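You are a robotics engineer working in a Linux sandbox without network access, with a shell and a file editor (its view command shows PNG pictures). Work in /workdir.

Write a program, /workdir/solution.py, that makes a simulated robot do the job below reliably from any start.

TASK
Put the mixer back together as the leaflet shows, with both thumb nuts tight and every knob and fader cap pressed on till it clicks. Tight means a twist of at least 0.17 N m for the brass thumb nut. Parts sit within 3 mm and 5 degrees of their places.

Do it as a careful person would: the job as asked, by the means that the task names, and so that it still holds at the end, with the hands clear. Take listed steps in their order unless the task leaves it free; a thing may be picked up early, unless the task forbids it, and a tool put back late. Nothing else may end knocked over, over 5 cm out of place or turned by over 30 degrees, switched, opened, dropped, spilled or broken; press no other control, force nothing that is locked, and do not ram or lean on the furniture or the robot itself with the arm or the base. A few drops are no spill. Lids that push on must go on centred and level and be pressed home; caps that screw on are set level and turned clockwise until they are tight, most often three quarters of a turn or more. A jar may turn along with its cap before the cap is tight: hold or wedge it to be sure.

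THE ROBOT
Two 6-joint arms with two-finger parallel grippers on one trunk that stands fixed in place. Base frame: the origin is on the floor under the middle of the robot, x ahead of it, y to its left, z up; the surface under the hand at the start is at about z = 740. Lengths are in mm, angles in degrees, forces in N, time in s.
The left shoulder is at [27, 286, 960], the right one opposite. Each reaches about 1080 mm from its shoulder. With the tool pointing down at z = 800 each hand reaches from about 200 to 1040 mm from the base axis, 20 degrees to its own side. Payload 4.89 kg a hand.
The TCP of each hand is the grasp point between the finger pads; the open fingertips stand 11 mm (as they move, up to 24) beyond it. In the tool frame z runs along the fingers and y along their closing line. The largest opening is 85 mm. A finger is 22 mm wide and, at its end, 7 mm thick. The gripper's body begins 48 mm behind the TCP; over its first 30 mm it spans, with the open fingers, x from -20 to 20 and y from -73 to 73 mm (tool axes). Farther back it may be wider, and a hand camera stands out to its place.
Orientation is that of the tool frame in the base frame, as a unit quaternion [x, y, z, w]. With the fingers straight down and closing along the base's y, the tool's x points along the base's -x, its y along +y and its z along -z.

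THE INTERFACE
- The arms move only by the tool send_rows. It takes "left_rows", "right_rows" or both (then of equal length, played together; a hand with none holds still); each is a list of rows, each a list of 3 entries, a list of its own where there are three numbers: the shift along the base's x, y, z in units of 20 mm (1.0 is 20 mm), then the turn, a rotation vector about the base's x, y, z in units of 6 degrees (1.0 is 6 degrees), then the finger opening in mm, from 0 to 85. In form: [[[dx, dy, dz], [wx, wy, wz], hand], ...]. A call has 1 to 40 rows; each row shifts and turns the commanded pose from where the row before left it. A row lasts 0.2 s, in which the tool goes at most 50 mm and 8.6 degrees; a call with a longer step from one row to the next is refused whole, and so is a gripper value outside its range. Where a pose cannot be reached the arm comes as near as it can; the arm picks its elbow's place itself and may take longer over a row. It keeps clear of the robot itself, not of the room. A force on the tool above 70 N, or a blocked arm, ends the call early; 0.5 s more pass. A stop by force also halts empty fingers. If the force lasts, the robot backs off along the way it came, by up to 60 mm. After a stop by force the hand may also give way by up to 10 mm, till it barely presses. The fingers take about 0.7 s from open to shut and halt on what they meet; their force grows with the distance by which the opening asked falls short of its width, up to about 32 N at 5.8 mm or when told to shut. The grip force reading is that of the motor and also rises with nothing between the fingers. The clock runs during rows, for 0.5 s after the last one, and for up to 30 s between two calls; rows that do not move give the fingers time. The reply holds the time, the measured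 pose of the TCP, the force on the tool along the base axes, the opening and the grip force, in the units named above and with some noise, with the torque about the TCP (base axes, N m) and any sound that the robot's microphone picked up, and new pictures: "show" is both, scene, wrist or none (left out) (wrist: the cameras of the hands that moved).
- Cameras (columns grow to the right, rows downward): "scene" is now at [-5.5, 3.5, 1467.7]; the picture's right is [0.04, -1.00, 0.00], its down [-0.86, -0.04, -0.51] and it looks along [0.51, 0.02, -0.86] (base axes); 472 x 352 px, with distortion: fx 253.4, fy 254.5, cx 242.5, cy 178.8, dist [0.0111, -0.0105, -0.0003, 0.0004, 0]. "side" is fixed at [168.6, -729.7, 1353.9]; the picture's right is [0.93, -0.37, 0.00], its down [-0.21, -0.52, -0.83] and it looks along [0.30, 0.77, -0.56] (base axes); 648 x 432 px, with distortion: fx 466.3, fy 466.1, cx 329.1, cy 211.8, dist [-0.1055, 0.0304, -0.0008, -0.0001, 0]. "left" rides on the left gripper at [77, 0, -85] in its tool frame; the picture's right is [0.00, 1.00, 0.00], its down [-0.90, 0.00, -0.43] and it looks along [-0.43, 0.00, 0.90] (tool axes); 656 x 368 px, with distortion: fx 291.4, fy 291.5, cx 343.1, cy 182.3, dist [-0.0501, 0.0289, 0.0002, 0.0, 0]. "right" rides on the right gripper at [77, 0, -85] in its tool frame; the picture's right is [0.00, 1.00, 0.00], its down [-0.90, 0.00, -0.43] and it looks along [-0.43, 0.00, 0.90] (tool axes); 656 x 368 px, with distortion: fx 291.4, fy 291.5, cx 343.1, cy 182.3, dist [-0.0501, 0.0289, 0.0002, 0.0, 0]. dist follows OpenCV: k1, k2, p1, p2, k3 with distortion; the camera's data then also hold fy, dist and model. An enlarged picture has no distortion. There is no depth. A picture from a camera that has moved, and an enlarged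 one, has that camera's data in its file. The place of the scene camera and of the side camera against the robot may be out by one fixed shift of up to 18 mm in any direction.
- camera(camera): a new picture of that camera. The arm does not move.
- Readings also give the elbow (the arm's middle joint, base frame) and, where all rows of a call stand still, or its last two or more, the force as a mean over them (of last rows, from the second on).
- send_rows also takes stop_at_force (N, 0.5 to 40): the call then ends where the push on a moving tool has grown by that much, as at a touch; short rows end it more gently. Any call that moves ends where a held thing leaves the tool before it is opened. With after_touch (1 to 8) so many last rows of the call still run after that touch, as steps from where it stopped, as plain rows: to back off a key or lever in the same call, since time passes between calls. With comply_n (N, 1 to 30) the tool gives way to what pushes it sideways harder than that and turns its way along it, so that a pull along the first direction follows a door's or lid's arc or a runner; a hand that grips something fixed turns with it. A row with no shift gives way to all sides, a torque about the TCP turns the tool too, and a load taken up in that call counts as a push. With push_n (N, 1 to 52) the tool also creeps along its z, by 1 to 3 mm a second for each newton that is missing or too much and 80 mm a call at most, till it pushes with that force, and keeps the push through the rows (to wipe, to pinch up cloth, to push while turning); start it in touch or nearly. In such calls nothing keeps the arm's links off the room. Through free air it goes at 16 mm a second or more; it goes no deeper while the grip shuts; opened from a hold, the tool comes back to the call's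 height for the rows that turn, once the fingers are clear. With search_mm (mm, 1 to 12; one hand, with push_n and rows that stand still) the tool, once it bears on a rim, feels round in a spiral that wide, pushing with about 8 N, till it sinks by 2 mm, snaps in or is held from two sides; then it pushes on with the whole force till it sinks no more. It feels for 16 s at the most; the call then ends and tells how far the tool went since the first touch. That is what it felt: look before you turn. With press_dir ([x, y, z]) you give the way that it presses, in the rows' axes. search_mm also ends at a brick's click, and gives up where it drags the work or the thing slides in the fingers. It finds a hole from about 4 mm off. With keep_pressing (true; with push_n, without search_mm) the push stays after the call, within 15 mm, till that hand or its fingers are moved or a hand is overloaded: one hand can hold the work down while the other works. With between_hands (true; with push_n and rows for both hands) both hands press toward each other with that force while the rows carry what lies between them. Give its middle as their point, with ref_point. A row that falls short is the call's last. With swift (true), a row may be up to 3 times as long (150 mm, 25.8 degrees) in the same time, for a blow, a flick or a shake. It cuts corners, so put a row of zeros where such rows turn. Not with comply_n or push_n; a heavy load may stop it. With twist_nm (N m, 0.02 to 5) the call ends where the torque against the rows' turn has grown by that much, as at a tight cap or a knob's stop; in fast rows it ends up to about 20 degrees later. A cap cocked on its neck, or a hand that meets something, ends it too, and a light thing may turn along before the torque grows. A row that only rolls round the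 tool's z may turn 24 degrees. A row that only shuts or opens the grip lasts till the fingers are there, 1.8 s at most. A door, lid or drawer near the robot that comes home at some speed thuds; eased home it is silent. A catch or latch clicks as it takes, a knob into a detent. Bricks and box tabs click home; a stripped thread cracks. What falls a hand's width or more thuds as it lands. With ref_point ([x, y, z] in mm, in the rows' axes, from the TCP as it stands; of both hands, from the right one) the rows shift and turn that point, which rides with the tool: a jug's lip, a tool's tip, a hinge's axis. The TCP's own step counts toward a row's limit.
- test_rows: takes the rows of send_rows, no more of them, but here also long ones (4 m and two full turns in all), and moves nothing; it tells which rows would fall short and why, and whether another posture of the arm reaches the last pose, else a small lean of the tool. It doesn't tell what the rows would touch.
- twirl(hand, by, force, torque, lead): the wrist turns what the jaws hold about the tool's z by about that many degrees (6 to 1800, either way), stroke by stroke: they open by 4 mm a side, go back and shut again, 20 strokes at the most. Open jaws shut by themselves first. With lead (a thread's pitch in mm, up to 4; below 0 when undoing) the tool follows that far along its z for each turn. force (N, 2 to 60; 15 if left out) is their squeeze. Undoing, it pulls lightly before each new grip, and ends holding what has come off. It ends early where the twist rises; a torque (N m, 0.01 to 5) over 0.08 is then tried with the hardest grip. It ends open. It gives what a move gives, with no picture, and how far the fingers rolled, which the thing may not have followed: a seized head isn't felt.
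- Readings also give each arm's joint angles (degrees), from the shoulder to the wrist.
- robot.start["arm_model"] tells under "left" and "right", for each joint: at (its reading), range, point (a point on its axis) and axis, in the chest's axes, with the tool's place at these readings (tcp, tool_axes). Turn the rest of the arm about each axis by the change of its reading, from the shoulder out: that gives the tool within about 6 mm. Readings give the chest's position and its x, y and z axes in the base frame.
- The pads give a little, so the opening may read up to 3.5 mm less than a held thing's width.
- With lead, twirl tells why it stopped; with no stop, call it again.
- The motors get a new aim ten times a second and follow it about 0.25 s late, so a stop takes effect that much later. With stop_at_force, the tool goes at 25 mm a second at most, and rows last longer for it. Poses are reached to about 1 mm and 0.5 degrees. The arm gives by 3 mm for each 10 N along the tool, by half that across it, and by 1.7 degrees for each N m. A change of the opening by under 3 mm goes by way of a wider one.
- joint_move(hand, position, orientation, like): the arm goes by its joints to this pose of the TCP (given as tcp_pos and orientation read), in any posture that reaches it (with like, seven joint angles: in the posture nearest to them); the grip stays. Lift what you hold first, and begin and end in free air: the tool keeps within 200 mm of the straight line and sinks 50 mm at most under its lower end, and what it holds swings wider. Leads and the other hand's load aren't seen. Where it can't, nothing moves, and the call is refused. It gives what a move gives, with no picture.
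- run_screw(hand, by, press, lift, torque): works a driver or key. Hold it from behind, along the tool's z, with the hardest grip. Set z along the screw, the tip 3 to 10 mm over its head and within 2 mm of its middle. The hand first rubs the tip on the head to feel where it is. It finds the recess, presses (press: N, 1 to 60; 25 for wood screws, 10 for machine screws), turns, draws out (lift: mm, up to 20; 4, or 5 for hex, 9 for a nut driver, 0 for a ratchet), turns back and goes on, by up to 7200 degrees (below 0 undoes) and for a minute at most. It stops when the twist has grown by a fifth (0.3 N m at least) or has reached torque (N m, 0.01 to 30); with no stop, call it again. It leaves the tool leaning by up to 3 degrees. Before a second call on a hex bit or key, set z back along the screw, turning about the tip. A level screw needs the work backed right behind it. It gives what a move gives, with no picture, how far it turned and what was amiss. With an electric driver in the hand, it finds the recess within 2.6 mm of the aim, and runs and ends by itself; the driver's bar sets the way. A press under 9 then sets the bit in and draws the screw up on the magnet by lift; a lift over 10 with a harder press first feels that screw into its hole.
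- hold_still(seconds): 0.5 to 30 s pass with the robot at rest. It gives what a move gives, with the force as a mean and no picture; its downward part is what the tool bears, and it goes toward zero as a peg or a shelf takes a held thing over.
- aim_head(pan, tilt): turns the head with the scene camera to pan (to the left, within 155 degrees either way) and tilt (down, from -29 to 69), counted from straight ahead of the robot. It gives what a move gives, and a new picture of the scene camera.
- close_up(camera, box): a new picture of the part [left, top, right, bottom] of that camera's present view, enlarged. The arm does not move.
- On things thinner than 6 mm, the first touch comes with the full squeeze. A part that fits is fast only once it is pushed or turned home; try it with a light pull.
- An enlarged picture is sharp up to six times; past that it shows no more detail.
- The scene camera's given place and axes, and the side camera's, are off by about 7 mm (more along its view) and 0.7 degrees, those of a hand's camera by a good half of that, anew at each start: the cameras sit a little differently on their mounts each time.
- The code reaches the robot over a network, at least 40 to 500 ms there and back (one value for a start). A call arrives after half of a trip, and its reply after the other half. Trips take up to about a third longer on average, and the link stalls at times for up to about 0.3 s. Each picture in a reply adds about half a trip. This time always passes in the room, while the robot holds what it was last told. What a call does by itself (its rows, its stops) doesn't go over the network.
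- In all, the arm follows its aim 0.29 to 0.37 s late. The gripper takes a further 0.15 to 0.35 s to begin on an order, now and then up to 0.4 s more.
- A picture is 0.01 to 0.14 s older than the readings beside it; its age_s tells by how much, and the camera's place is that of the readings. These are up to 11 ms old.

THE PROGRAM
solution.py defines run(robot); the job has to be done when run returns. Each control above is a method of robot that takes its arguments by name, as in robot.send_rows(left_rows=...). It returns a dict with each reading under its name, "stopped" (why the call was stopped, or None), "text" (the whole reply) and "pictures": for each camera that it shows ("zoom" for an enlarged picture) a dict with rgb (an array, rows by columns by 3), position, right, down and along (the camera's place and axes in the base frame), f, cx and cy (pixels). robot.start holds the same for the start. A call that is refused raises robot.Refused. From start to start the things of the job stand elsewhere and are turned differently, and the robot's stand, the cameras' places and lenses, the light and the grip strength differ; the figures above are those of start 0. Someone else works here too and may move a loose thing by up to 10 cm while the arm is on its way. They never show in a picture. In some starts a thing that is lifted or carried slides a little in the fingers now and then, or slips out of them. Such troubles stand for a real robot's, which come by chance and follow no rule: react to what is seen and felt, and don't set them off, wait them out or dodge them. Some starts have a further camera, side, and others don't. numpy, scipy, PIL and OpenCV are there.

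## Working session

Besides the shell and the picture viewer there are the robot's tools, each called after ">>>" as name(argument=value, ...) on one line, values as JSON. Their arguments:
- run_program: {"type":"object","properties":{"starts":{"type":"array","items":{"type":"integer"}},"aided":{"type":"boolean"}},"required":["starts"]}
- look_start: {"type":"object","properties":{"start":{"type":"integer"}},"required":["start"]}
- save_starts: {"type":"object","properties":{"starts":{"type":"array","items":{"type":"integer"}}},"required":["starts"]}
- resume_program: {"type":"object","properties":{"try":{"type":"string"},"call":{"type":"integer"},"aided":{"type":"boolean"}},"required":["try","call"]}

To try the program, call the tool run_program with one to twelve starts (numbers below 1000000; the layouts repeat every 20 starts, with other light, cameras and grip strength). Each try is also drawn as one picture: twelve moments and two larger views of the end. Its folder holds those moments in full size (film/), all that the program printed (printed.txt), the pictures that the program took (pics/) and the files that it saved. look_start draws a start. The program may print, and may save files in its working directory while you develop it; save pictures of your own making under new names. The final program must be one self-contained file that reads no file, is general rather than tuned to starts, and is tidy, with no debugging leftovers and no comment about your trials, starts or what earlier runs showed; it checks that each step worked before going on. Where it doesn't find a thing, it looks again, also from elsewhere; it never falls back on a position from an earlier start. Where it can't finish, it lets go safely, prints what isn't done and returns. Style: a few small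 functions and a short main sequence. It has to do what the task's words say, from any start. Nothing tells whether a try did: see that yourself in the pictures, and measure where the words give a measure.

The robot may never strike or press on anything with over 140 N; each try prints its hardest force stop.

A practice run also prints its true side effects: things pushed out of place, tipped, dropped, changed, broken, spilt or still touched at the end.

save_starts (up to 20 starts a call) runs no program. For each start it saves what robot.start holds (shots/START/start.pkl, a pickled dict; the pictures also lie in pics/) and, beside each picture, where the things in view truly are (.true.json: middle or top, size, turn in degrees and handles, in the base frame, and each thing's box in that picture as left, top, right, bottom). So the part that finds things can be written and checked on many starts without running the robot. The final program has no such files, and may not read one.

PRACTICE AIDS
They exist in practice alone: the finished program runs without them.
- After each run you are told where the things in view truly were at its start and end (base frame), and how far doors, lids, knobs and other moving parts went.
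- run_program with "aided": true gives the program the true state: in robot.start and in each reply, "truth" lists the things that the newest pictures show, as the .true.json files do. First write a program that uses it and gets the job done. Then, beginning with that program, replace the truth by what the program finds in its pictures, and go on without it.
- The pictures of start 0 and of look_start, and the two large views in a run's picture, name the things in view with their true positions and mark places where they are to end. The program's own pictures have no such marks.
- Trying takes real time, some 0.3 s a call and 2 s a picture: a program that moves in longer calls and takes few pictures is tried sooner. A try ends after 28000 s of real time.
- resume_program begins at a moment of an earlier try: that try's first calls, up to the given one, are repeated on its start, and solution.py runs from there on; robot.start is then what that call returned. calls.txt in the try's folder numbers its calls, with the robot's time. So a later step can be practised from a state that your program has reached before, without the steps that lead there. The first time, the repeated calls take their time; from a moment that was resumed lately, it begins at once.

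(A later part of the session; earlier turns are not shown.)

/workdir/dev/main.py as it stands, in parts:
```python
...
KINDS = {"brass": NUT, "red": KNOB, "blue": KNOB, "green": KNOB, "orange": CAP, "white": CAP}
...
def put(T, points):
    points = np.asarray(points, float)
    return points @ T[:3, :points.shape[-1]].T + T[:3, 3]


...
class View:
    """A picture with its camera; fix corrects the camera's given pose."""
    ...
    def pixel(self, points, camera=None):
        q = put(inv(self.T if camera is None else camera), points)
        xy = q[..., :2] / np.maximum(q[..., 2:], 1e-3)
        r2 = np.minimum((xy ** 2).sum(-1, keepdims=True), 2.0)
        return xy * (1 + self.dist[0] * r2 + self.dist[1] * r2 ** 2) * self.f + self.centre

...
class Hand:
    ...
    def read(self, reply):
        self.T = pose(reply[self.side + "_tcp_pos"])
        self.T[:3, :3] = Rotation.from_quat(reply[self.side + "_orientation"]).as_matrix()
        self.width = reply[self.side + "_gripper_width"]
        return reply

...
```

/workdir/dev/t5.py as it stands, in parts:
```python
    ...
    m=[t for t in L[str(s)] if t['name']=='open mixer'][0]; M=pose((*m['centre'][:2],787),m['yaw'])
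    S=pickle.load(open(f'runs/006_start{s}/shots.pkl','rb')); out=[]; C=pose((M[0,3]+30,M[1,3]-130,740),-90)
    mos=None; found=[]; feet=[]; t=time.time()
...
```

```bash
cd /workdir; cat > dev/lib.py <<'E'
import sys,time,pickle,json,glob
exec(open('/workdir/dev/main.py').read())
np.set_printoptions(suppress=True,linewidth=170,precision=2)
def load(d):
    S=pickle.load(open(d+'/shots.pkl','rb'))
    for s in S:
        s['pic']['rgb']=cv2.imdecode(s['pic']['rgb'],1); s['view']=View(s['pic'],s['fix']); s['run']=d.split('start')[-1]
    return S
def tile(s,sc=0.5,text='',crop=None,marks=()):
    im=s['pic']['rgb'][...,::-1].copy()
    for T,col in marks:
        if T is None: continue
        h=KINDS[s['colour']].height; a,b=s['view'].pixel(put(T,[(0,0,h),(0,6,h)])).astype(int)
        cv2.circle(im,tuple(a),4,col,1); cv2.line(im,tuple(a),tuple(b),col,1)
    if crop: im=im[:,328-crop//2:328+crop//2]
    im=cv2.resize(im,None,fx=sc,fy=sc,interpolation=cv2.INTER_AREA)
    cv2.putText(im,'%s #%d %s'%(s['run'],s['n'],text),(3,13),0,0.45,(0,255,255),1); return im
def sheet(ims,cols,out='/workdir/pics/a.png'):
    H=max(i.shape[0] for i in ims); W=max(i.shape[1] for i in ims)
    M=np.zeros((H*((len(ims)+cols-1)//cols),W*cols,3),np.uint8)
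    for k,i in enumerate(ims): M[k//cols*H:k//cols*H+i.shape[0],k%cols*W:k%cols*W+i.shape[1]]=i
    cv2.imwrite(out,M)
E
python3 - <<'E'
exec(open('dev/lib.py').read())
ims=[]
for d,ns in (('1',[158,216,239]),('4',[188,213,224,323,436,462]),('11',[142,155,283]),('0',[318])):
    S=load('runs/011_start'+d)
    for n in ns:
        s=[s for s in S if s['n']>n and 'fit_held' in s['tag']][0]; ims.append(tile(s,0.8,crop=330,marks=[(s['guess'],(0,255,255)),(s['found'],(255,0,255))]))
    if d=='11':
        s=[s for s in S if s['n']>155][0]; ims.append(tile(s,0.8,crop=330,marks=[(s['guess'],(0,255,255)),(s['found'],(255,0,255))]))
sheet(ims,7)
E
sed -n '/^ 142 /,/^ 166 /p' runs/011_start11/log.txt | cut -c1-200; grep measure_mixer runs/011_*/log.txt | cut -c1-170;  sed -n '/^  3[0-9] /,/fit_plate True/p' runs/011_start0/log.txt | cut -c1-220 | head -24
```

```text
 142  656.7 measure [374.7 194.4 786.2][88.4  0.  -0. ] red off [ 0.4 -0.4  0. ][-1.2  0.   0. ]
 142  656.7 fit_part True =========== red [19.  76.5]
 142  656.7 plan Grasp left red at [ 668.5 -125.   739.2][-141.4    0.     0. ] tool [62.6 -0.   0. ] w17 goal [374.6 230.  786.6][89.7  0.  -0. ] 
 146  670.5 measure [ 668.8 -126.6  739.6][-141.    0.    0.] red off [0.8 1.5 0. ][0.4 0.  0. ]
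 148  674.6     ['take', 'move'] {'stop_at_force': 8} [669.1, -126.7, 767.7] F [0.3, 0.0, -0.7] w 28.9  
 149  676.6 take [ 0.1  0.  28. ][-156.3   -0.1   -0.1] w 17.5
 151  684.0 measure [375.1 226.8 818.3][88.7 -0.2  0.3] red off [-3.8 -0.3  0. ][-1.  0.  0.]
 151  684.0 fit_held False 
 151  684.0 free_spot [ 638.1 -145.2  739.6][-141.    0.    0.] 
 154  695.8     ['set_down', 'move'] {'stop_at_force': 4} [638.6, -146.4, 767.6] F [0.5, -0.1, 0.7] w 17.5 stopped in row 6 (left hand): the force on the tool changed by as much as was asked; the comm
 155  697.4 plan Grasp left red at [ 638.1 -145.2  739.6][-141.    0.    0.] tool [63. -0.  0.] w17 goal [374.6 230.  786.6][89.7  0.  -0. ] 
 157  699.2 measure [ 638.8 -146.3  739.6][-141.3    0.     0. ] red off [0.1 1.3 0. ][-0.3  0.   0. ]
 159  703.1     ['take', 'move'] {'stop_at_force': 8} [638.4, -146.3, 768.1] F [1.2, 0.0, 0.4] w 28.2  
 160  704.7 take [-0.1  0.  28.4][-155.8   -0.1   -0.1] w 17.6
 162  711.9 measure [373.3 226.5 817.3][89.  -0.2  0. ] red off [-3.8 -0.8  0. ][-0.3  0.   0. ]
 162  711.9 fit_held False 
 162  711.9 free_spot [ 638.1 -145.2  739.6][-141.3    0.     0. ] 
 165  723.4     ['set_down', 'move'] {'stop_at_force': 4} [637.9, -145.2, 768.1] F [0.0, 0.0, 1.1] w 17.6 stopped in row 6 (left hand): the force on the tool changed by as much as was asked; the comma
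 166  725.0 plan Grasp left red at [ 638.1 -145.2  739.6][-141.3    0.     0. ] tool [62.7 -0.   0. ] w17 goal [374.6 230.  786.6][89.7  0.  -0. ] 
runs/011_start0/log.txt:  15   32.5 measure_mixer None left [424.7  20.9 787. ][179.6  -0.   -0. ] fix [1.  3.2 2.9][-0.2  0.4  0.2]
runs/011_start0/log.txt:  29   67.3 measure_mixer None right [424.9  18.8 786.5][179.6  -0.    0. ] fix [ 1.   3.  -5.5][-0.2  0.4 -0.1]
runs/011_start1/log.txt:  15   26.1 measure_mixer None left [473.5 158.5 786.9][-90.3   0.   -0. ] fix [-3.7 -1.9  4.8][ 0.5  0.1 -0.7]
runs/011_start1/log.txt:  29   55.2 measure_mixer None right [472.5 159.8 786.6][-90.2   0.   -0. ] fix [ 0.7 -2.9 -3.3][ 0.  -0.   0.3]
runs/011_start11/log.txt:  15   29.0 measure_mixer None left [450.8 172.6 786.6][89.7  0.  -0. ] fix [-2.5 -0.3 -6.4][0.2 0.4 0.2]
runs/011_start11/log.txt:  29   60.4 measure_mixer None right [450.6 174.4 786.2][89.6  0.  -0. ] fix [ 0.7  0.3 -6. ][ 0.2 -0.2 -0.2]
runs/011_start4/log.txt:  15   26.8 measure_mixer None left [424.5 109.8 786.7][-90.   0.  -0.] fix [-1.3  1.4  2.5][-0.4 -0.2 -0.3]
runs/011_start4/log.txt:  29   56.2 measure_mixer None right [423.5 109.  786.8][-90.2   0.   -0. ] fix [-2.7 -3.4  3.8][ 0.3  0.1 -0.3]
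  34   81.2 find_plate [448.2 266.9 744. ][-84.6  -0.3  -0.5] 
  36   87.4 see_plate [449.3 267.  742.4][-84.4  -0.2   0.2] 
  38   92.4     ['take_plate', 'move'] {'stop_at_force': 10} [425.7, 264.3, 767.9] F [-0.3, -0.4, -0.2] w 40.2  
  39   94.4 take_plate [ -0.  -23.5  26. ][180.  -0.   0.] 
  40   96.8     ['fit_plate', 'move'] {} [422.2, 257.0, 851.4] F [0.2, 0.8, -0.5] w 0.1 stopped in row 8 (left hand): the held thing left the tool; the commanded pose is now the measured one 
  41   98.8 fit_plate False 
  44  105.1 find_plate [450.4 267.4 743.6][-84.4  -0.3  -0.5] 
  46  111.3 see_plate [451.  267.6 742.6][-84.2  -0.3   0.3] 
  48  116.2     ['take_plate', 'move'] {'stop_at_force': 10} [427.5, 265.8, 769.7] F [0.0, 0.2, -0.1] w 40.1  
  49  118.5 take_plate [ -0.  -23.5  26. ][180.  -0.   0.] 
  51  126.7 see_plate [422.7  22.  825.8][179.9   0.1  -0. ] 
  55  134.3     ['fit_plate', 'move'] {'stop_at_force': 5} [426.8, 43.6, 813.5] F [-0.9, -0.4, 1.9] w 15.8  
  58  137.8 see_plate [425.2  21.1 787. ][179.4  -0.1   0.2] 
  58  137.8 fit_plate True 
```

View /workdir/pics/a.png

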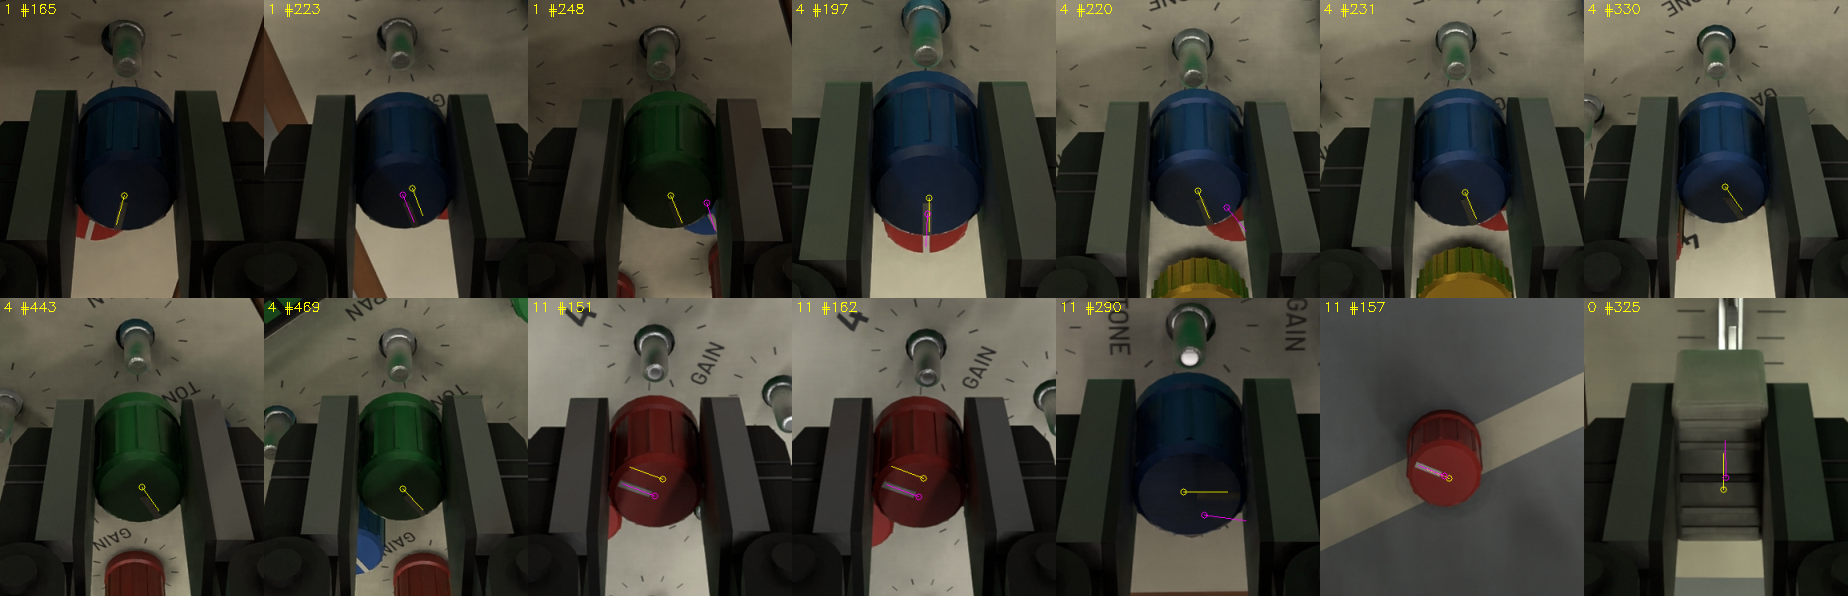

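```bash
cd /workdir; cat dev/main.py
```

```text
"""Puts the mixer back together: faceplate, two thumb nuts, twelve knobs, four fader caps.

Poses are 4x4 matrices in the base frame (mm, degrees). The mixer's frame lies on top of
the fitted faceplate, with y from the faders to the knobs. A small part's frame is at the
middle of its foot, with y along a knob's pointer or a cap's long side.
"""
from collections import namedtuple
from itertools import product

import cv2
import numpy as np
from numpy.linalg import inv, norm
from scipy.optimize import least_squares
from scipy.spatial.transform import Rotation

# The mixer and its parts, in the mixer's frame.
COLUMNS = (-57.0, -19.0, 19.0, 57.0)
ROWS = {"red": 76.5, "blue": 43.5, "green": 10.5}
FADERS = (("white", -65.0), ("orange", -72.7), ("orange", -59.2), ("white", -68.8))
SEATS = ([("brass", 0.0, -110.5), ("brass", 0.0, 110.5)]
         + [(colour, x, y) for colour, y in ROWS.items() for x in COLUMNS]
         + [(colour, x, y) for x, (colour, y) in zip(COLUMNS, FADERS)])
HOLES = np.array([(x, y, 0.0) for _, x, y in SEATS[:14]])
PADS = np.array([(-72.4 + 38.13 * i, -82.9 + 46.55 * j, 0.0) for j in range(5) for i in range(4)])
CASE, BOARD_DEPTH, CASE_HEIGHT = (192, 260), 14.8, 47.0
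BRIDGE = (0.0, -23.5, 11.0)
Kind = namedtuple("Kind", "name width length height stripe area")
NUT = Kind("thumb nut", 25.0, 25.0, 14.0, 0.0, (400, 900))
KNOB = Kind("knob", 17.0, 17.0, 18.0, 5.9, (170, 650))
CAP = Kind("fader cap", 13.0, 24.0, 16.4, 11.0, (200, 850))
KINDS = {"brass": NUT, "red": KNOB, "blue": KNOB, "green": KNOB, "orange": CAP, "white": CAP}
HUES = {"brass": (46, 19, 0.36), "orange": (23, 12, 0.36),  # hue, its spread, least saturation
        "red": (-2, 13, 0.24), "green": (130, 40, 0.22), "blue": (218, 25, 0.24)}
POINTER_OFFSET = 3.9
TIGHT = 0.25

# The bench and the robot.
BENCH = 740.0
TRAVEL = 107.0
PAD = 15.0
REACH = (275.0, 905.0)


class Stuck(Exception):
    """A step that could not be done."""


# ---------------------------------------------------------------- geometry

def pose(xyz=(0, 0, 0), yaw=0.0, pitch=0.0, roll=0.0):
    T = np.eye(4)
    T[:3, :3] = Rotation.from_euler("ZYX", [yaw, pitch, roll], degrees=True).as_matrix()
    T[:3, 3] = xyz
    return T


DOWN = pose(pitch=180)
CAMERA = pose((77, 0, -85), pitch=-25.55) @ pose(yaw=90)


def angles(T):
    return Rotation.from_matrix(T[:3, :3]).as_euler("ZYX", degrees=True)


def put(T, points):
    points = np.asarray(points, float)
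    return points @ T[:3, :points.shape[-1]].T + T[:3, 3]


def wrap(angle, period=360.0):
    return (angle + period / 2) % period - period / 2


def raised(T, dz):
    return pose((0, 0, dz)) @ T


def tool(xyz, yaw=0.0, lean=0.0):
    """Fingers down at xyz, or leaning away from the camera's side."""
    return pose(xyz, yaw, -lean) @ DOWN


def pinch(xyz, yaw=0.0, lean=0.0):
    """The tool's pose with the ends of its pads round xyz."""
    return tool(xyz, yaw, lean) @ pose((0, 0, -PAD))


def corners(T, sx, sy, height=0.0):
    return put(T, list(product((-sx / 2, sx / 2), (-sy / 2, sy / 2), (0, height))))


# ---------------------------------------------------------------- pictures

class View:
    """A picture with its camera; fix corrects the camera's given pose."""

    def __init__(self, picture, fix=np.eye(4)):
        self.rgb, self.f = picture["rgb"], picture["f"]
        self.centre = np.array([picture["cx"], picture["cy"]])
        self.size = np.array(self.rgb.shape[1::-1])
        self.dist = picture.get("dist", (0, 0))
        self.given = pose(picture["position"])
        axes = np.array([picture[axis] for axis in ("right", "down", "along")]).T
        self.given[:3, :3] = Rotation.from_matrix(axes).as_matrix()
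        self.T = self.given @ fix

    def pixel(self, points, camera=None):
        q = put(inv(self.T if camera is None else camera), points)
        xy = q[..., :2] / np.maximum(q[..., 2:], 1e-3)
        r2 = np.minimum((xy ** 2).sum(-1, keepdims=True), 2.0)
        return xy * (1 + self.dist[0] * r2 + self.dist[1] * r2 ** 2) * self.f + self.centre

    def flat(self, T, sx, sy, step, layer=None):
        """The plane z = 0 of T as seen from above: its colours (or a layer), where it is seen, and coordinates."""
        axes = [np.arange(-round(s / 2 / step), round(s / 2 / step) + 1) * step for s in (sx, sy)]
        grid = np.stack(np.meshgrid(*axes), -1)
        uv = self.pixel(put(T, grid)).astype(np.float32)
        source = (self.rgb if layer is None else layer).astype(np.float32)
        image = cv2.remap(source, uv, None, cv2.INTER_CUBIC, borderMode=cv2.BORDER_REPLICATE)
        seen = ((uv > 0) & (uv < self.size - 1)).all(-1)
        return np.maximum(image, 0), seen, grid

    def balanced(self):
        """The picture scaled so that its plain surfaces are grey, of brightness 1."""
        image = blur(self.rgb.astype(np.float32), 0.8)
        plain = (np.ptp(image, axis=-1) < 0.35 * image.max(-1)) & (image.max(-1) > 35)
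        return image / (np.median(image[plain], axis=0) if plain.any() else 128)

    def mask(self, colour, strict=False):
        """Where the picture has that colour."""
        image = self.balanced()
        hue, saturation, value = cv2.split(cv2.cvtColor(image, cv2.COLOR_RGB2HSV))
        if colour == "white":
            blue = image[..., 2]
            around = morph(morph(blue, cv2.MORPH_CLOSE, 9), cv2.MORPH_OPEN, 55)
            return (saturation < 0.17) & (blue > (1.3 + 0.17 * strict) * around)
        middle, spread, least = HUES[colour]
        return (abs(wrap(hue - middle)) < spread) & (saturation > least + 0.17 * strict) & (value > 0.12)


def blur(image, sigma):
    return cv2.GaussianBlur(image, (0, 0), sigma)


def morph(image, operation, width, height=None):
    kernel = cv2.getStructuringElement(cv2.MORPH_RECT, (int(width) | 1, int(height or width) | 1))
    return cv2.morphologyEx(image.astype(np.float32), operation, kernel)


def blobs(mask, grid, gap):
    """Middle, area, sides and turn of each patch of a mask, bridging gaps of that size."""
    step = grid[0, 1, 0] - grid[0, 0, 0]
    mask = morph(morph(mask, cv2.MORPH_CLOSE, gap / step), cv2.MORPH_OPEN, gap / step)
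    for contour in cv2.findContours(mask.astype(np.uint8), cv2.RETR_EXTERNAL, cv2.CHAIN_APPROX_SIMPLE)[0]:
        outline = (cv2.convexHull(contour) * step + grid[0, 0]).astype(np.float32)
        moments, (_, sides, turn) = cv2.moments(outline), cv2.minAreaRect(outline)
        if moments["m00"] > 0:
            middle = np.array([moments["m10"], moments["m01"], 0]) / moments["m00"]
            yield middle, moments["m00"], sorted(sides), turn + 90 * (sides[0] > sides[1])


def board_score(image, step):
    """High on the board's yellow pads, low on its blue ones."""
    yellow = np.log(image[..., 0] + 15) - np.log(image[..., 2] + 15)
    return blur(yellow, 1.5 / step) - blur(yellow, 3 / step)


def plate_score(image, step):
    """High in the middle of the faceplate's holes."""
    n = int(7 / step)
    r = np.hypot(*np.mgrid[-n:n + 1, -n:n + 1]) * step - 4.6
    ring = r * np.exp(-0.5 * (r / 0.8) ** 2)
    ring = np.where(ring > 0, ring / ring[ring > 0].sum(), -ring / ring[ring < 0].sum())
    return cv2.filter2D(np.log(image[..., :2].mean(-1) + 10), -1, ring.astype(np.float32))


Pattern = namedtuple("Pattern", "score marks against least")
BOARD = Pattern(board_score, PADS, PADS + (0, 15.5, 0), 0.04)
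PLATE = Pattern(plate_score, HOLES, HOLES[2:] + (19, 16.5, 0), 0.1)


def align(view, pattern, T, spread, turns):
    """The pose, within spread of T and at one of the turns, at which the pattern shows best."""
    image, seen, grid = view.flat(T, 2 * spread + 280, 2 * spread + 280, 1.0)
    score = blur(np.clip(pattern.score(image, 1.0) * seen / pattern.least, -2, 2), 1.0)
    best, n = (-np.inf, T), 2 * spread + 1
    for turn in turns:
        total = 0
        for points, sign in ((pattern.marks, 1), (pattern.against, -0.5)):
            for x, y, _ in np.round(put(pose(yaw=turn), points) + 140).astype(int):
                total = total + sign * score[y:y + n, x:x + n]
        if total.max() > best[0]:
            y, x = np.unravel_index(total.argmax(), total.shape)
            best = total.max(), T @ pose((x - spread, y - spread, 0), turn)
    return best[1]


def marks(view, pattern, T):
    """Pairs of a mark and its pixel, for the marks that show near their places."""
    step, n, found = 0.3, 12, []
    image, seen, grid = view.flat(T, 170, 250, step)
    score = pattern.score(image, step) * morph(seen, cv2.MORPH_ERODE, 10 / step)
    for mark in pattern.marks:
        x, y = np.round((mark[:2] - grid[0, 0]) / step).astype(int) - n
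        patch = score[y:y + 2 * n + 1, x:x + 2 * n + 1]
        i, j = np.unravel_index(patch.argmax(), patch.shape)
        if 0 < min(i, j) and max(i, j) < 2 * n and patch[i, j] > pattern.least:
            fine = [(a - c) / min(2 * (a - 2 * b + c), -1e-9) for a, b, c in (patch[i, j - 1:j + 2], patch[i - 1:i + 2, j])]
            found.append(np.r_[mark, view.pixel(put(T, grid[y + i, x + j] + step * np.array(fine)))])
    return np.reshape(found, (-1, 5))


def fit(sights, T, tilt=False, camera=False):
    """The pose, and the camera's correction, that explain the marks; None if too few agree."""
    def unpack(x):
        return T @ pose(x[:3], *x[3:6]), pose(x[6:9], *x[9:])

    def errors(x):
        P, fix = unpack(x)
        misses = [view.pixel(put(P, m[:, :3]), view.given @ fix if camera else None) - m[:, 3:] for view, m in sights]
        return np.r_[np.concatenate(misses).ravel(), x * stiffness]

    stiffness = np.r_[[0.005] * 4, [0.02 if tilt else 100] * 2, [0.05] * 3, [0.3] * 3]
    result = least_squares(errors, np.zeros(12), loss="soft_l1", f_scale=0.5)
    result = least_squares(errors, result.x, loss="cauchy", f_scale=0.5)
    agreeing = (norm(result.fun[:-12].reshape(-1, 2), axis=1) < 2).sum()
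    return unpack(result.x) if agreeing >= 7 * len(sights) else (None, None)


def locate(view, pattern, T, spread, turns):
    """The pattern's pose in one picture, or None; the second round starts from the right plane."""
    for trials in (turns, (0,)):
        if T is not None:
            T = align(view, pattern, T, spread, trials)
            T = fit([(view, marks(view, pattern, T))], T, tilt=True)[0]
    return T


def find_stripe(view, colour, T, spread, turns):
    """The pose of a knob or cap near T, from the stripe on its top."""
    kind = KINDS[colour]
    step, offset = 0.2, POINTER_OFFSET * (kind is KNOB)
    image, seen, grid = view.flat(T @ pose((0, 0, kind.height)), 2 * spread + 20, 2 * spread + 20, step)
    shade = np.log(blur(image, 1).min(-1) + 8) if kind is KNOB else -np.log(blur(image, 1).max(-1) + 8)
    thin = morph(shade, cv2.MORPH_TOPHAT, 3 / step) * seen
    local, best = np.stack(np.meshgrid(*[np.arange(-40, 41) * step] * 2), -1), (0.0, T)

    def in_stripe(points, P, margin):
        x, y, _ = np.moveaxis(put(inv(P), points), -1, 0)
        along, across = (y - offset, x) if kind is KNOB else (x, y)
        return (abs(along) < kind.stripe / 2 + margin) & (abs(across) < 0.6 + margin)

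    for turn in turns:
        core, rim = (in_stripe(local, pose(yaw=turn), margin) for margin in (0, 1))
        kernel = core / core.sum() - (rim & ~core) / (rim & ~core).sum()
        score = cv2.filter2D(thin, -1, kernel.astype(np.float32)) * (norm(grid, axis=-1) < spread)
        if score.max() > best[0]:
            best = score.max(), pose((*grid.reshape(-1, 2)[score.argmax()], 0), turn)
    contrast, P = best
    if contrast < (0.24 if colour == "white" else 0.1):
        return None
    near = in_stripe(grid, P, 0.7)
    weights = np.clip(thin[near] / np.median(thin[in_stripe(grid, P, -0.3)]) - 0.35, 0, 0.3)
    middle = np.average(grid[near], axis=0, weights=weights)
    spreads, axes = np.linalg.eigh(np.cov(grid[near].T, aweights=weights))
    if abs(np.sqrt(12 * spreads[1]) / kind.stripe - 1) > 0.25:
        return None
    turn = np.degrees(np.arctan2(axes[1, 1], axes[0, 1])) - 90 * (kind is KNOB)
    turn = angles(P)[0] + wrap(turn - angles(P)[0], 180)
    return T @ pose((*middle, 0), turn) @ pose((0, -offset, 0))


def find_patches(view, colour, T, size, step, strict=False):
    """Poses on the plane of T where a patch has the colour and size of such a part."""
    kind = KINDS[colour]
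    plane = T @ pose((0, 0, 15 if colour == "white" else 9.5))
    mask, seen, grid = view.flat(plane, size, size, step, view.mask(colour, strict))
    inside = morph(seen, cv2.MORPH_ERODE, kind.width / step)
    for middle, area, (short, long), _ in blobs(seen & (mask > 0.5), grid, 3.0):
        x, y = ((middle[:2] - grid[0, 0]) / step).astype(int)
        if kind.area[0] < area < kind.area[1] and short > 0.8 * kind.width and long < 45 and inside[y, x]:
            if kind is not NUT or area < 0.88 * short * long:
                yield T @ pose(middle)


def measure(view, colour, T, spread=5.0):
    """The exact pose of a part that should be near T, or None."""
    if KINDS[colour] is not NUT:
        return find_stripe(view, colour, T, spread, range(-30, 31, 10))
    return next((P for P in find_patches(view, colour, T, 70, 0.2) if norm((P - T)[:3, 3]) < spread), None)


def find_parts(view, table):
    """The colours and poses of the parts that stand on the table in a picture."""
    for (colour, kind), strict in product(KINDS.items(), (True, False)):
        mask = view.mask(colour)
        for T in find_patches(view, colour, table, 600, 0.75, strict):
            if kind is not NUT:
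                T = find_stripe(view, colour, T, 3.0 if kind is KNOB else 6.0, range(0, 360 if kind is KNOB else 180, 12))
            if T is not None and view.flat(T @ pose((0, 0, kind.height)), 9, 0.7 * kind.length, 0.5, mask)[0].mean() > 0.6:
                yield colour, T


def find_cards(view, table):
    """Points where, going away from the robot, a long cream edge begins: the foot of a standing card."""
    image, seen, grid = view.flat(table, 600, 600, 2.0, view.balanced())
    red, blue = (blur(np.log(image[..., i] + 0.08), 0.8) for i in (0, 2))
    cream = morph(3 * red - 2 * blue, cv2.MORPH_DILATE, 3, 1)
    begins = (cream - np.roll(cream, 5, axis=1) > 0.17) & (np.roll(red - blue, -2, axis=1) > 0.04)
    edge = morph(begins * morph(seen, cv2.MORPH_ERODE, 15, 1), cv2.MORPH_OPEN, 1, 19)
    return put(table, grid[::3, ::2][edge[::3, ::2] > 0])


# ---------------------------------------------------------------- the hands

class Hand:
    """One arm with its gripper and camera, and the mixer's pose as that arm measures it."""

    def __init__(self, robot, side):
        start = robot.start
        self.robot, self.side = robot, side
        self.shoulder = np.add(start["chest position"], start["arm_model"][side]["point"][0])
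        self.lens = View(start["pictures"][side])
        self.fix, self.mixer, self.opening = np.eye(4), None, 85.0
        self.read(start)

    def read(self, reply):
        self.T = pose(reply[self.side + "_tcp_pos"])
< truncated lines 330-437 >
...   view = hand.look_from(board, (170, 220) if sights else (230, 290), distance, yaw, lean)
        turns = (0,) if sights else np.r_[-9:10:1.5, 171:190:1.5]
        found = locate(view, BOARD, board, 16 if sights else 45, turns) if view else None
        if found is not None:
            board = pose((*found[:2, 3], board[2, 3]), angles(found)[0])
            sights.append((view, marks(view, BOARD, found)))
        if len(sights) >= 4:
            fitted, fix = fit(sights, board, camera=True)
            if fitted is not None:
                hand.mixer, hand.fix = raised(fitted, BOARD_DEPTH), fix
                return
    raise Stuck("the mixer's board could not be measured")


def reaches_seats(hand):
    return all(hand.reaches(tool(put(hand.mixer, (x, y, TRAVEL - CASE_HEIGHT)))) for _, x, y in SEATS)


def pull_closer(hand):
    """Slides the mixer a little toward the robot by its near stud."""
    stud = min(put(hand.mixer, HOLES[:2]), key=lambda p: p[0]) + (0, 0, 7)
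    hand.opening = 25.0
    hand.travel(pinch(stud))
    hand.move(pinch(stud), stop_at_force=10)
    hand.grip(0)
    shift = pose((-44, 0, 0))
    hand.move(shift @ hand.T, step=4)
    hand.grip(25)
    measure_mixer(hand, shift @ hand.mixer)


def find_plate(hand):
    """Looks for the loose faceplate on the bench round the mixer."""
    for offset in ((0, 230), (0, 330), (100, 200), (-120, 200), (-100, 0), (0, -230)):
        area = pose((*(hand.mixer[:2, 3] + offset), hand.table + 3))
        view = hand.look_from(area, (330, 380), 400)
        plate = locate(view, PLATE, area, 130, np.arange(0, 360, 2.0)) if view else None
        if plate is not None:
            return plate
    raise Stuck("the faceplate is not in sight")


def see_plate(hand, plate):
    """The faceplate's exact pose if it is near the one given, else None."""
    return locate(hand.look(corners(plate, 150, 235)), PLATE, plate, 12, range(-8, 9, 2))


def take_plate(hand):
    """Grips the faceplate by its meter bridge; gives its pose in the tool's frame, or None."""
    plate = find_plate(hand)
    turn = min((0, 180), key=lambda t: max(abs(wrap(angles(T)[0] + t)) for T in (plate, hand.mixer)))
    grasp = pinch(BRIDGE, turn)
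    hand.opening = 40.0
    hand.travel(plate @ grasp)
    plate = see_plate(hand, plate)
    if plate is None:
        return None
    hand.move(raised(plate @ grasp, 25))
    hand.move(plate @ grasp, stop_at_force=10)
    hand.grip(0)
    if not 12 < hand.width < 20:
        hand.grip(40)
        return None
    return inv(grasp)


def fit_plate(hand):
    """Lays the faceplate over the shafts and studs; tells whether it lies flat in its place."""
    held = take_plate(hand)
    if held is None:
        return False
    origin = hand.T @ held
    above = raised(hand.mixer, 40)
    turning = above[:3, 3] - (60, 0, 0)
    lifted = raised(origin, above[2, 3] - origin[2, 3])
    route = (lifted, pose(turning, angles(origin)[0]), pose(turning, angles(above)[0]), above)
    hand.move(*(T @ inv(held) for T in route), step=20)
    plate = see_plate(hand, hand.T @ held) if hand.width > 10 else None
    if plate is not None:
        held = inv(hand.T) @ plate
        hand.settle(raised(hand.mixer, 17) @ inv(held))
        for force in (5, 10):
            hand.move(raised(hand.mixer, -1.5) @ inv(held), step=3, stop_at_force=force)
            if (hand.T @ held)[2, 3] < hand.mixer[2, 3] + 2:
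                hand.grip(40)
                hand.travel(hand.T)
                plate = see_plate(hand, hand.mixer)
                return plate is not None and norm((plate - hand.mixer)[:3, 3]) < 3
    if hand.width > 10:
        hand.move(*(T @ inv(held) for T in route[::-1]), step=20)
        hand.move(origin @ inv(held), stop_at_force=6)
    hand.grip(40)
    return False


# ---------------------------------------------------------------- the small parts

class Part:
    def __init__(self, colour, T):
        self.colour, self.kind, self.T = colour, KINDS[colour], T


class Bench:
    """What is known to lie round the mixer, and which hand is at work."""

    def __init__(self, robot):
        self.left, self.right = Hand(robot, "left"), Hand(robot, "right")
        self.parts, self.fitted, self.spots, self.cards = [], [], [], np.zeros((0, 3))

    def use(self, hand):
        (self.left if hand is self.right else self.right).park()
        return hand

    def scan(self, xy, yaw=0.0):
        """Looks at one stretch of the bench and notes the parts and cards on it."""
        table = pose((*xy, self.right.table))
        hand = self.right if self.right.viewpoint(table[:3, 3], 400, yaw, -15) is not None else self.left
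        view = self.use(hand).look_from(table @ pose(yaw=yaw), (240, 400), 400, yaw, -15)
        if view is None:
            return
        rim = CASE_HEIGHT / (view.T[2, 3] - hand.table)
        hidden = lambda p: self.on_mixer(p + rim * (view.T[:3, 3] - p), 12)
        feet = [p for p in find_cards(view, table) if p[0] > hand.mixer[0, 3] + 130 and not hidden(p)]
        self.cards = np.vstack([self.cards, *feet])
        for colour, T in find_parts(view, table):
            if not self.on_mixer(T[:3, 3], 5):
                self.parts = [p for p in self.parts if norm((p.T - T)[:2, 3]) > 14] + [Part(colour, T)]
        self.parts = [p for p in self.parts if not self.on_card(p.T[:3, 3])]

    def survey(self, yaw=0.0):
        for offset in ((-170, 20), (-170, -290), (20, -290), (200, -290), (200, 20), (20, 250)):
            self.scan(self.right.mixer[:2, 3] + offset, yaw)
        places = np.array([p.T[:3, 3] for p in self.parts]).reshape(-1, 3)
        self.spots.extend((a + b) / 2 for i, a in enumerate(places) for b in places[i:])

    def on_mixer(self, point, margin):
        return (abs(put(inv(self.right.mixer), point)[:2]) < np.array(CASE) / 2 + margin).all()

    def on_card(self, point):
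        return ((abs(self.cards[:, 1] - point[1]) < 8) & (self.cards[:, 0] < point[0] + 4)).any()

    def obstacles(self, without=None):
        """Balls (x, y, z, radius) that stand for the case, the cards and the parts."""
        rim = [(x, y) for x in np.linspace(-96, 96, 17) for y in np.linspace(-130, 130, 21) if abs(x) > 95 or abs(y) > 129]
        case = [(x, y, z) for x, y in rim for z in (0, -25)] + [(x, y, 20) for x in (-31, -15, 0, 15, 31) for y in (-31, -16)]
        cards = [self.cards + (0.55 * h, 0, h) for h in range(0, 261, 20)]
        points = np.vstack([put(self.right.mixer, case), *cards])
        balls = [np.r_[put(p.T, (0, 0, 10)), p.kind.length / 2] for p in self.parts + self.fitted if p is not without]
        return np.vstack([np.c_[points, np.zeros(len(points))], *balls])


def room(T, opening, obstacles):
    """How well the gripper at T clears the obstacles: 0 with room to spare, less the tighter it is."""
    near = obstacles[norm(obstacles[:, :2] - T[:2, 3], axis=1) < 190]
    points = put(inv(T), near[:, :3])[:, None]
    middles = np.array([(0, 0, 7), (0, 0, -29), (0, 0, -120), (65, 0, -90)])
    halves = np.array([(11, opening / 2 + 8, 17), (18, opening / 2 + 26, 19), (40, 60, 72), (42, 45, 30)])
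    beyond = abs(points - middles) - halves
    gaps = norm(np.maximum(beyond, 0), axis=-1) + np.minimum(beyond.max(-1), 0) - near[:, 3:]
    return min(0.0, gaps.min(initial=np.inf) - 8)


Grasp = namedtuple("Grasp", "hand part local width goal")


def grasps(hand, part, leans):
    """The ways to hold a part, as the tool's pose in the part's frame and the width held."""
    turns = range(0, 360, 90 if part.kind is CAP else 6)
    for turn, lean in product(turns, leans):
        local = pinch((0, 0, 13 + 6 * np.sin(np.radians(abs(lean)))), turn, lean)
        if hand.reaches(part.T @ local) and hand.reaches(raised(part.T @ local, 80)):
            yield local, part.kind.width if turn % 180 else part.kind.length


def plan(bench, parts, seat):
    """The best way to bring one of the parts to its seat, or else to a spot with more room."""
    direct, staged = [], []
    for hand, part in product((bench.right, bench.left), parts):
        obstacles, goal = bench.obstacles(part), hand.mixer @ seat
        for local, width in grasps(hand, part, (0, -20, 20, -35, 35)):
            start, lean = part.T @ local, 1 - abs(local[2, 2])
            score = room(start, width + 12, obstacles) - 3 * (hand is bench.left) - 20 * lean + start[1, 1]
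            staged.append((score, Grasp(hand, part, local, width, None)))
            for turn in {NUT: (angles(inv(goal) @ tool((0, 0, 0)) @ inv(local))[0],), KNOB: (0,), CAP: (0, 180)}[part.kind]:
                end = goal @ pose(yaw=turn) @ local
                if lean < 0.01 and score > -8 - 3 * (hand is bench.left) and hand.reaches(raised(end, 35)):
                    bonus = end[1, 1] + 0.3 * room(end, width + 6, obstacles) + 2 * (width == part.kind.width)
                    direct.append((score + bonus, Grasp(hand, part, local, width, goal @ pose(yaw=turn))))
    if not staged:
        raise Stuck("no hand reaches the %s %s" % (parts[0].colour, parts[0].kind.name))
    return max(direct or staged, key=lambda option: option[0])[1]


def free_spot(bench, grasp, seat):
    """A roomy place on the bench for the held part, from which a hand can take it to its seat."""
    obstacles = bench.obstacles(grasp.part)
    fitters = [hand for hand in (bench.right, bench.left) if hand.reaches(tool(put(hand.mixer @ seat, (0, 0, 60))))]
    best = (-np.inf, grasp.part.T)
    for spot in bench.spots:
        T = pose((*spot[:2], grasp.hand.table), angles(grasp.part.T)[0])
        usable = all(grasp.hand.reaches(raised(T @ grasp.local, dz)) for dz in (0, 80)) and not bench.on_mixer(spot, 30)
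        if usable and any(hand.reaches(tool(spot + (0, 0, TRAVEL))) for hand in fitters):
            space = min(60, (norm(obstacles[:, :2] - spot[:2], axis=1) - obstacles[:, 3]).min())
            score = space + 5 * room(T @ grasp.local, grasp.width + 12, obstacles) - 0.02 * norm((T - grasp.part.T)[:2, 3])
            best = max(best, (score, T), key=lambda option: option[0])
    return best[1]


def take(bench, grasp):
    """Picks the part up; gives its pose in the tool's frame, or None if it is not there."""
    hand, part = bench.use(grasp.hand), grasp.part
    hand.opening = grasp.width + 12
    hand.travel(part.T @ grasp.local)
    guess = raised(part.T, hand.table - part.T[2, 3])
    T = measure(hand.look(corners(guess, 50, 50, 18)), part.colour, guess, 7.0)
    if T is None:
        return None
    part.T = T
    hand.move(raised(T @ grasp.local, 20), step=20)
    hand.move(T @ grasp.local, step=5, stop_at_force=8)
    if norm((hand.T - T @ grasp.local)[:3, 3]) > 4:
        return None
    hand.grip(0)
    if abs(hand.width - grasp.width) > 3:
        hand.grip(grasp.width + 12)
        return None
    held = inv(hand.T) @ T
    held[1, 3] = 0
    return held


def set_down(hand, held, T, opening):
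    hand.travel(T @ inv(held), step=20)
    hand.move(raised(T, 15) @ inv(held), step=20)
    hand.move(raised(T, -2) @ inv(held), step=3, stop_at_force=4)
    hand.grip(opening)


def screw_on(hand, held, goal):
    """Sets the nut on its stud and turns it till it is tight."""
    hand.move(goal @ inv(held), step=2, stop_at_force=4)
    if (hand.T @ held)[2, 3] > goal[2, 3] + 9:
        hand.send([[[0, 0, 0], [0, 0, 0], 0]], push_n=8, search_mm=4)
    if (hand.T @ held)[2, 3] > goal[2, 3] + 9:
        return False
    for _ in range(6):
        reply = hand.read(hand.robot.twirl(hand=hand.side, by=1800, force=15, torque=TIGHT, lead=1.0))
        hand.opening = hand.width
        if reply["stopped"]:
            return "torque asked for" in reply["stopped"]
    return False


def press_on(hand, held, goal):
    """Presses a knob or cap onto its shaft or lever till it clicks."""
    heard = str(hand.move(raised(goal, -1) @ inv(held), step=2, stop_at_force=10).get("heard"))
    if "snap" not in heard and (hand.T @ held)[2, 3] > goal[2, 3] + 5:
        heard += str(hand.send([[[0, 0, 0], [0, 0, 0], 0]], push_n=15, search_mm=4).get("heard"))
    if "snap" not in heard and (hand.T @ held)[2, 3] < goal[2, 3] + 5:
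        heard += str(hand.move(raised(hand.T, -10), step=2, stop_at_force=25).get("heard"))
    return "snap" in heard


def fit_held(hand, grasp, held):
    """Brings the held part over its seat, checks how it is held, and fastens it."""
    colour, goal = grasp.part.colour, grasp.goal
    hand.travel(goal @ inv(held), step=20)
    T = measure(hand.look(corners(hand.T @ held, 40, 40, 18)), colour, hand.T @ held) if hand.width > 8 else None
    if T is None or norm((T - hand.T @ held)[:3, 3]) > 2:
        return False
    held = inv(hand.T) @ T
    hand.settle(raised(goal, 16) @ inv(held))
    return (screw_on if grasp.part.kind is NUT else press_on)(hand, held, goal)


def fit_part(bench, colour, seat):
    """Fetches a part of that colour and fastens it at its seat."""
    yaws = [0, 60, -60]
    for _ in range(10):
        parts = [p for p in bench.parts if p.colour == colour]
        if not parts and yaws:
            bench.survey(yaws.pop(0))
            continue
        if not parts:
            return False
        grasp = plan(bench, parts, seat)
        hand, part = grasp.hand, grasp.part
        held = take(bench, grasp)
        if held is None:
            bench.parts.remove(part)
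            bench.scan(part.T[:2, 3])
        elif grasp.goal is not None and fit_held(hand, grasp, held):
            hand.grip(grasp.width + 7)
            hand.travel(hand.T)
            T = measure(hand.look(corners(grasp.goal, 40, 40, 18)), colour, grasp.goal)
            bench.parts.remove(part)
            bench.fitted.append(Part(colour, grasp.goal))
            return T is not None and norm((T - grasp.goal)[:3, 3]) < 3
        elif hand.opening == 0 and hand.width > 8:
            part.T = free_spot(bench, grasp, seat)
            set_down(hand, held, part.T, grasp.width + 12)
        else:
            bench.parts.remove(part)
    return False


# ---------------------------------------------------------------- the job

def assemble(robot, bench, undone):
    left, right = bench.left, bench.right
    left.park()
    right.park()
    measure_mixer(left, spot_mixer(robot))
    if not reaches_seats(left):
        pull_closer(left)
    measure_mixer(bench.use(right), left.mixer)
    if not any(fit_plate(bench.use(left)) for _ in range(5)):
        raise Stuck("the faceplate does not go on")
    undone.remove("faceplate")
    for seat in SEATS:
        if fit_part(bench, seat[0], pose((*seat[1:], 0))):
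            undone.remove(seat)


def run(robot):
    bench, undone = Bench(robot), ["faceplate", *SEATS]
    try:
        assemble(robot, bench, undone)
    except (Stuck, robot.Refused) as trouble:
        print("Stopped:", trouble)
    for hand in (bench.left, bench.right):
        hand.park()
    print("Not done: %s" % undone if undone else "The mixer is together.")
```

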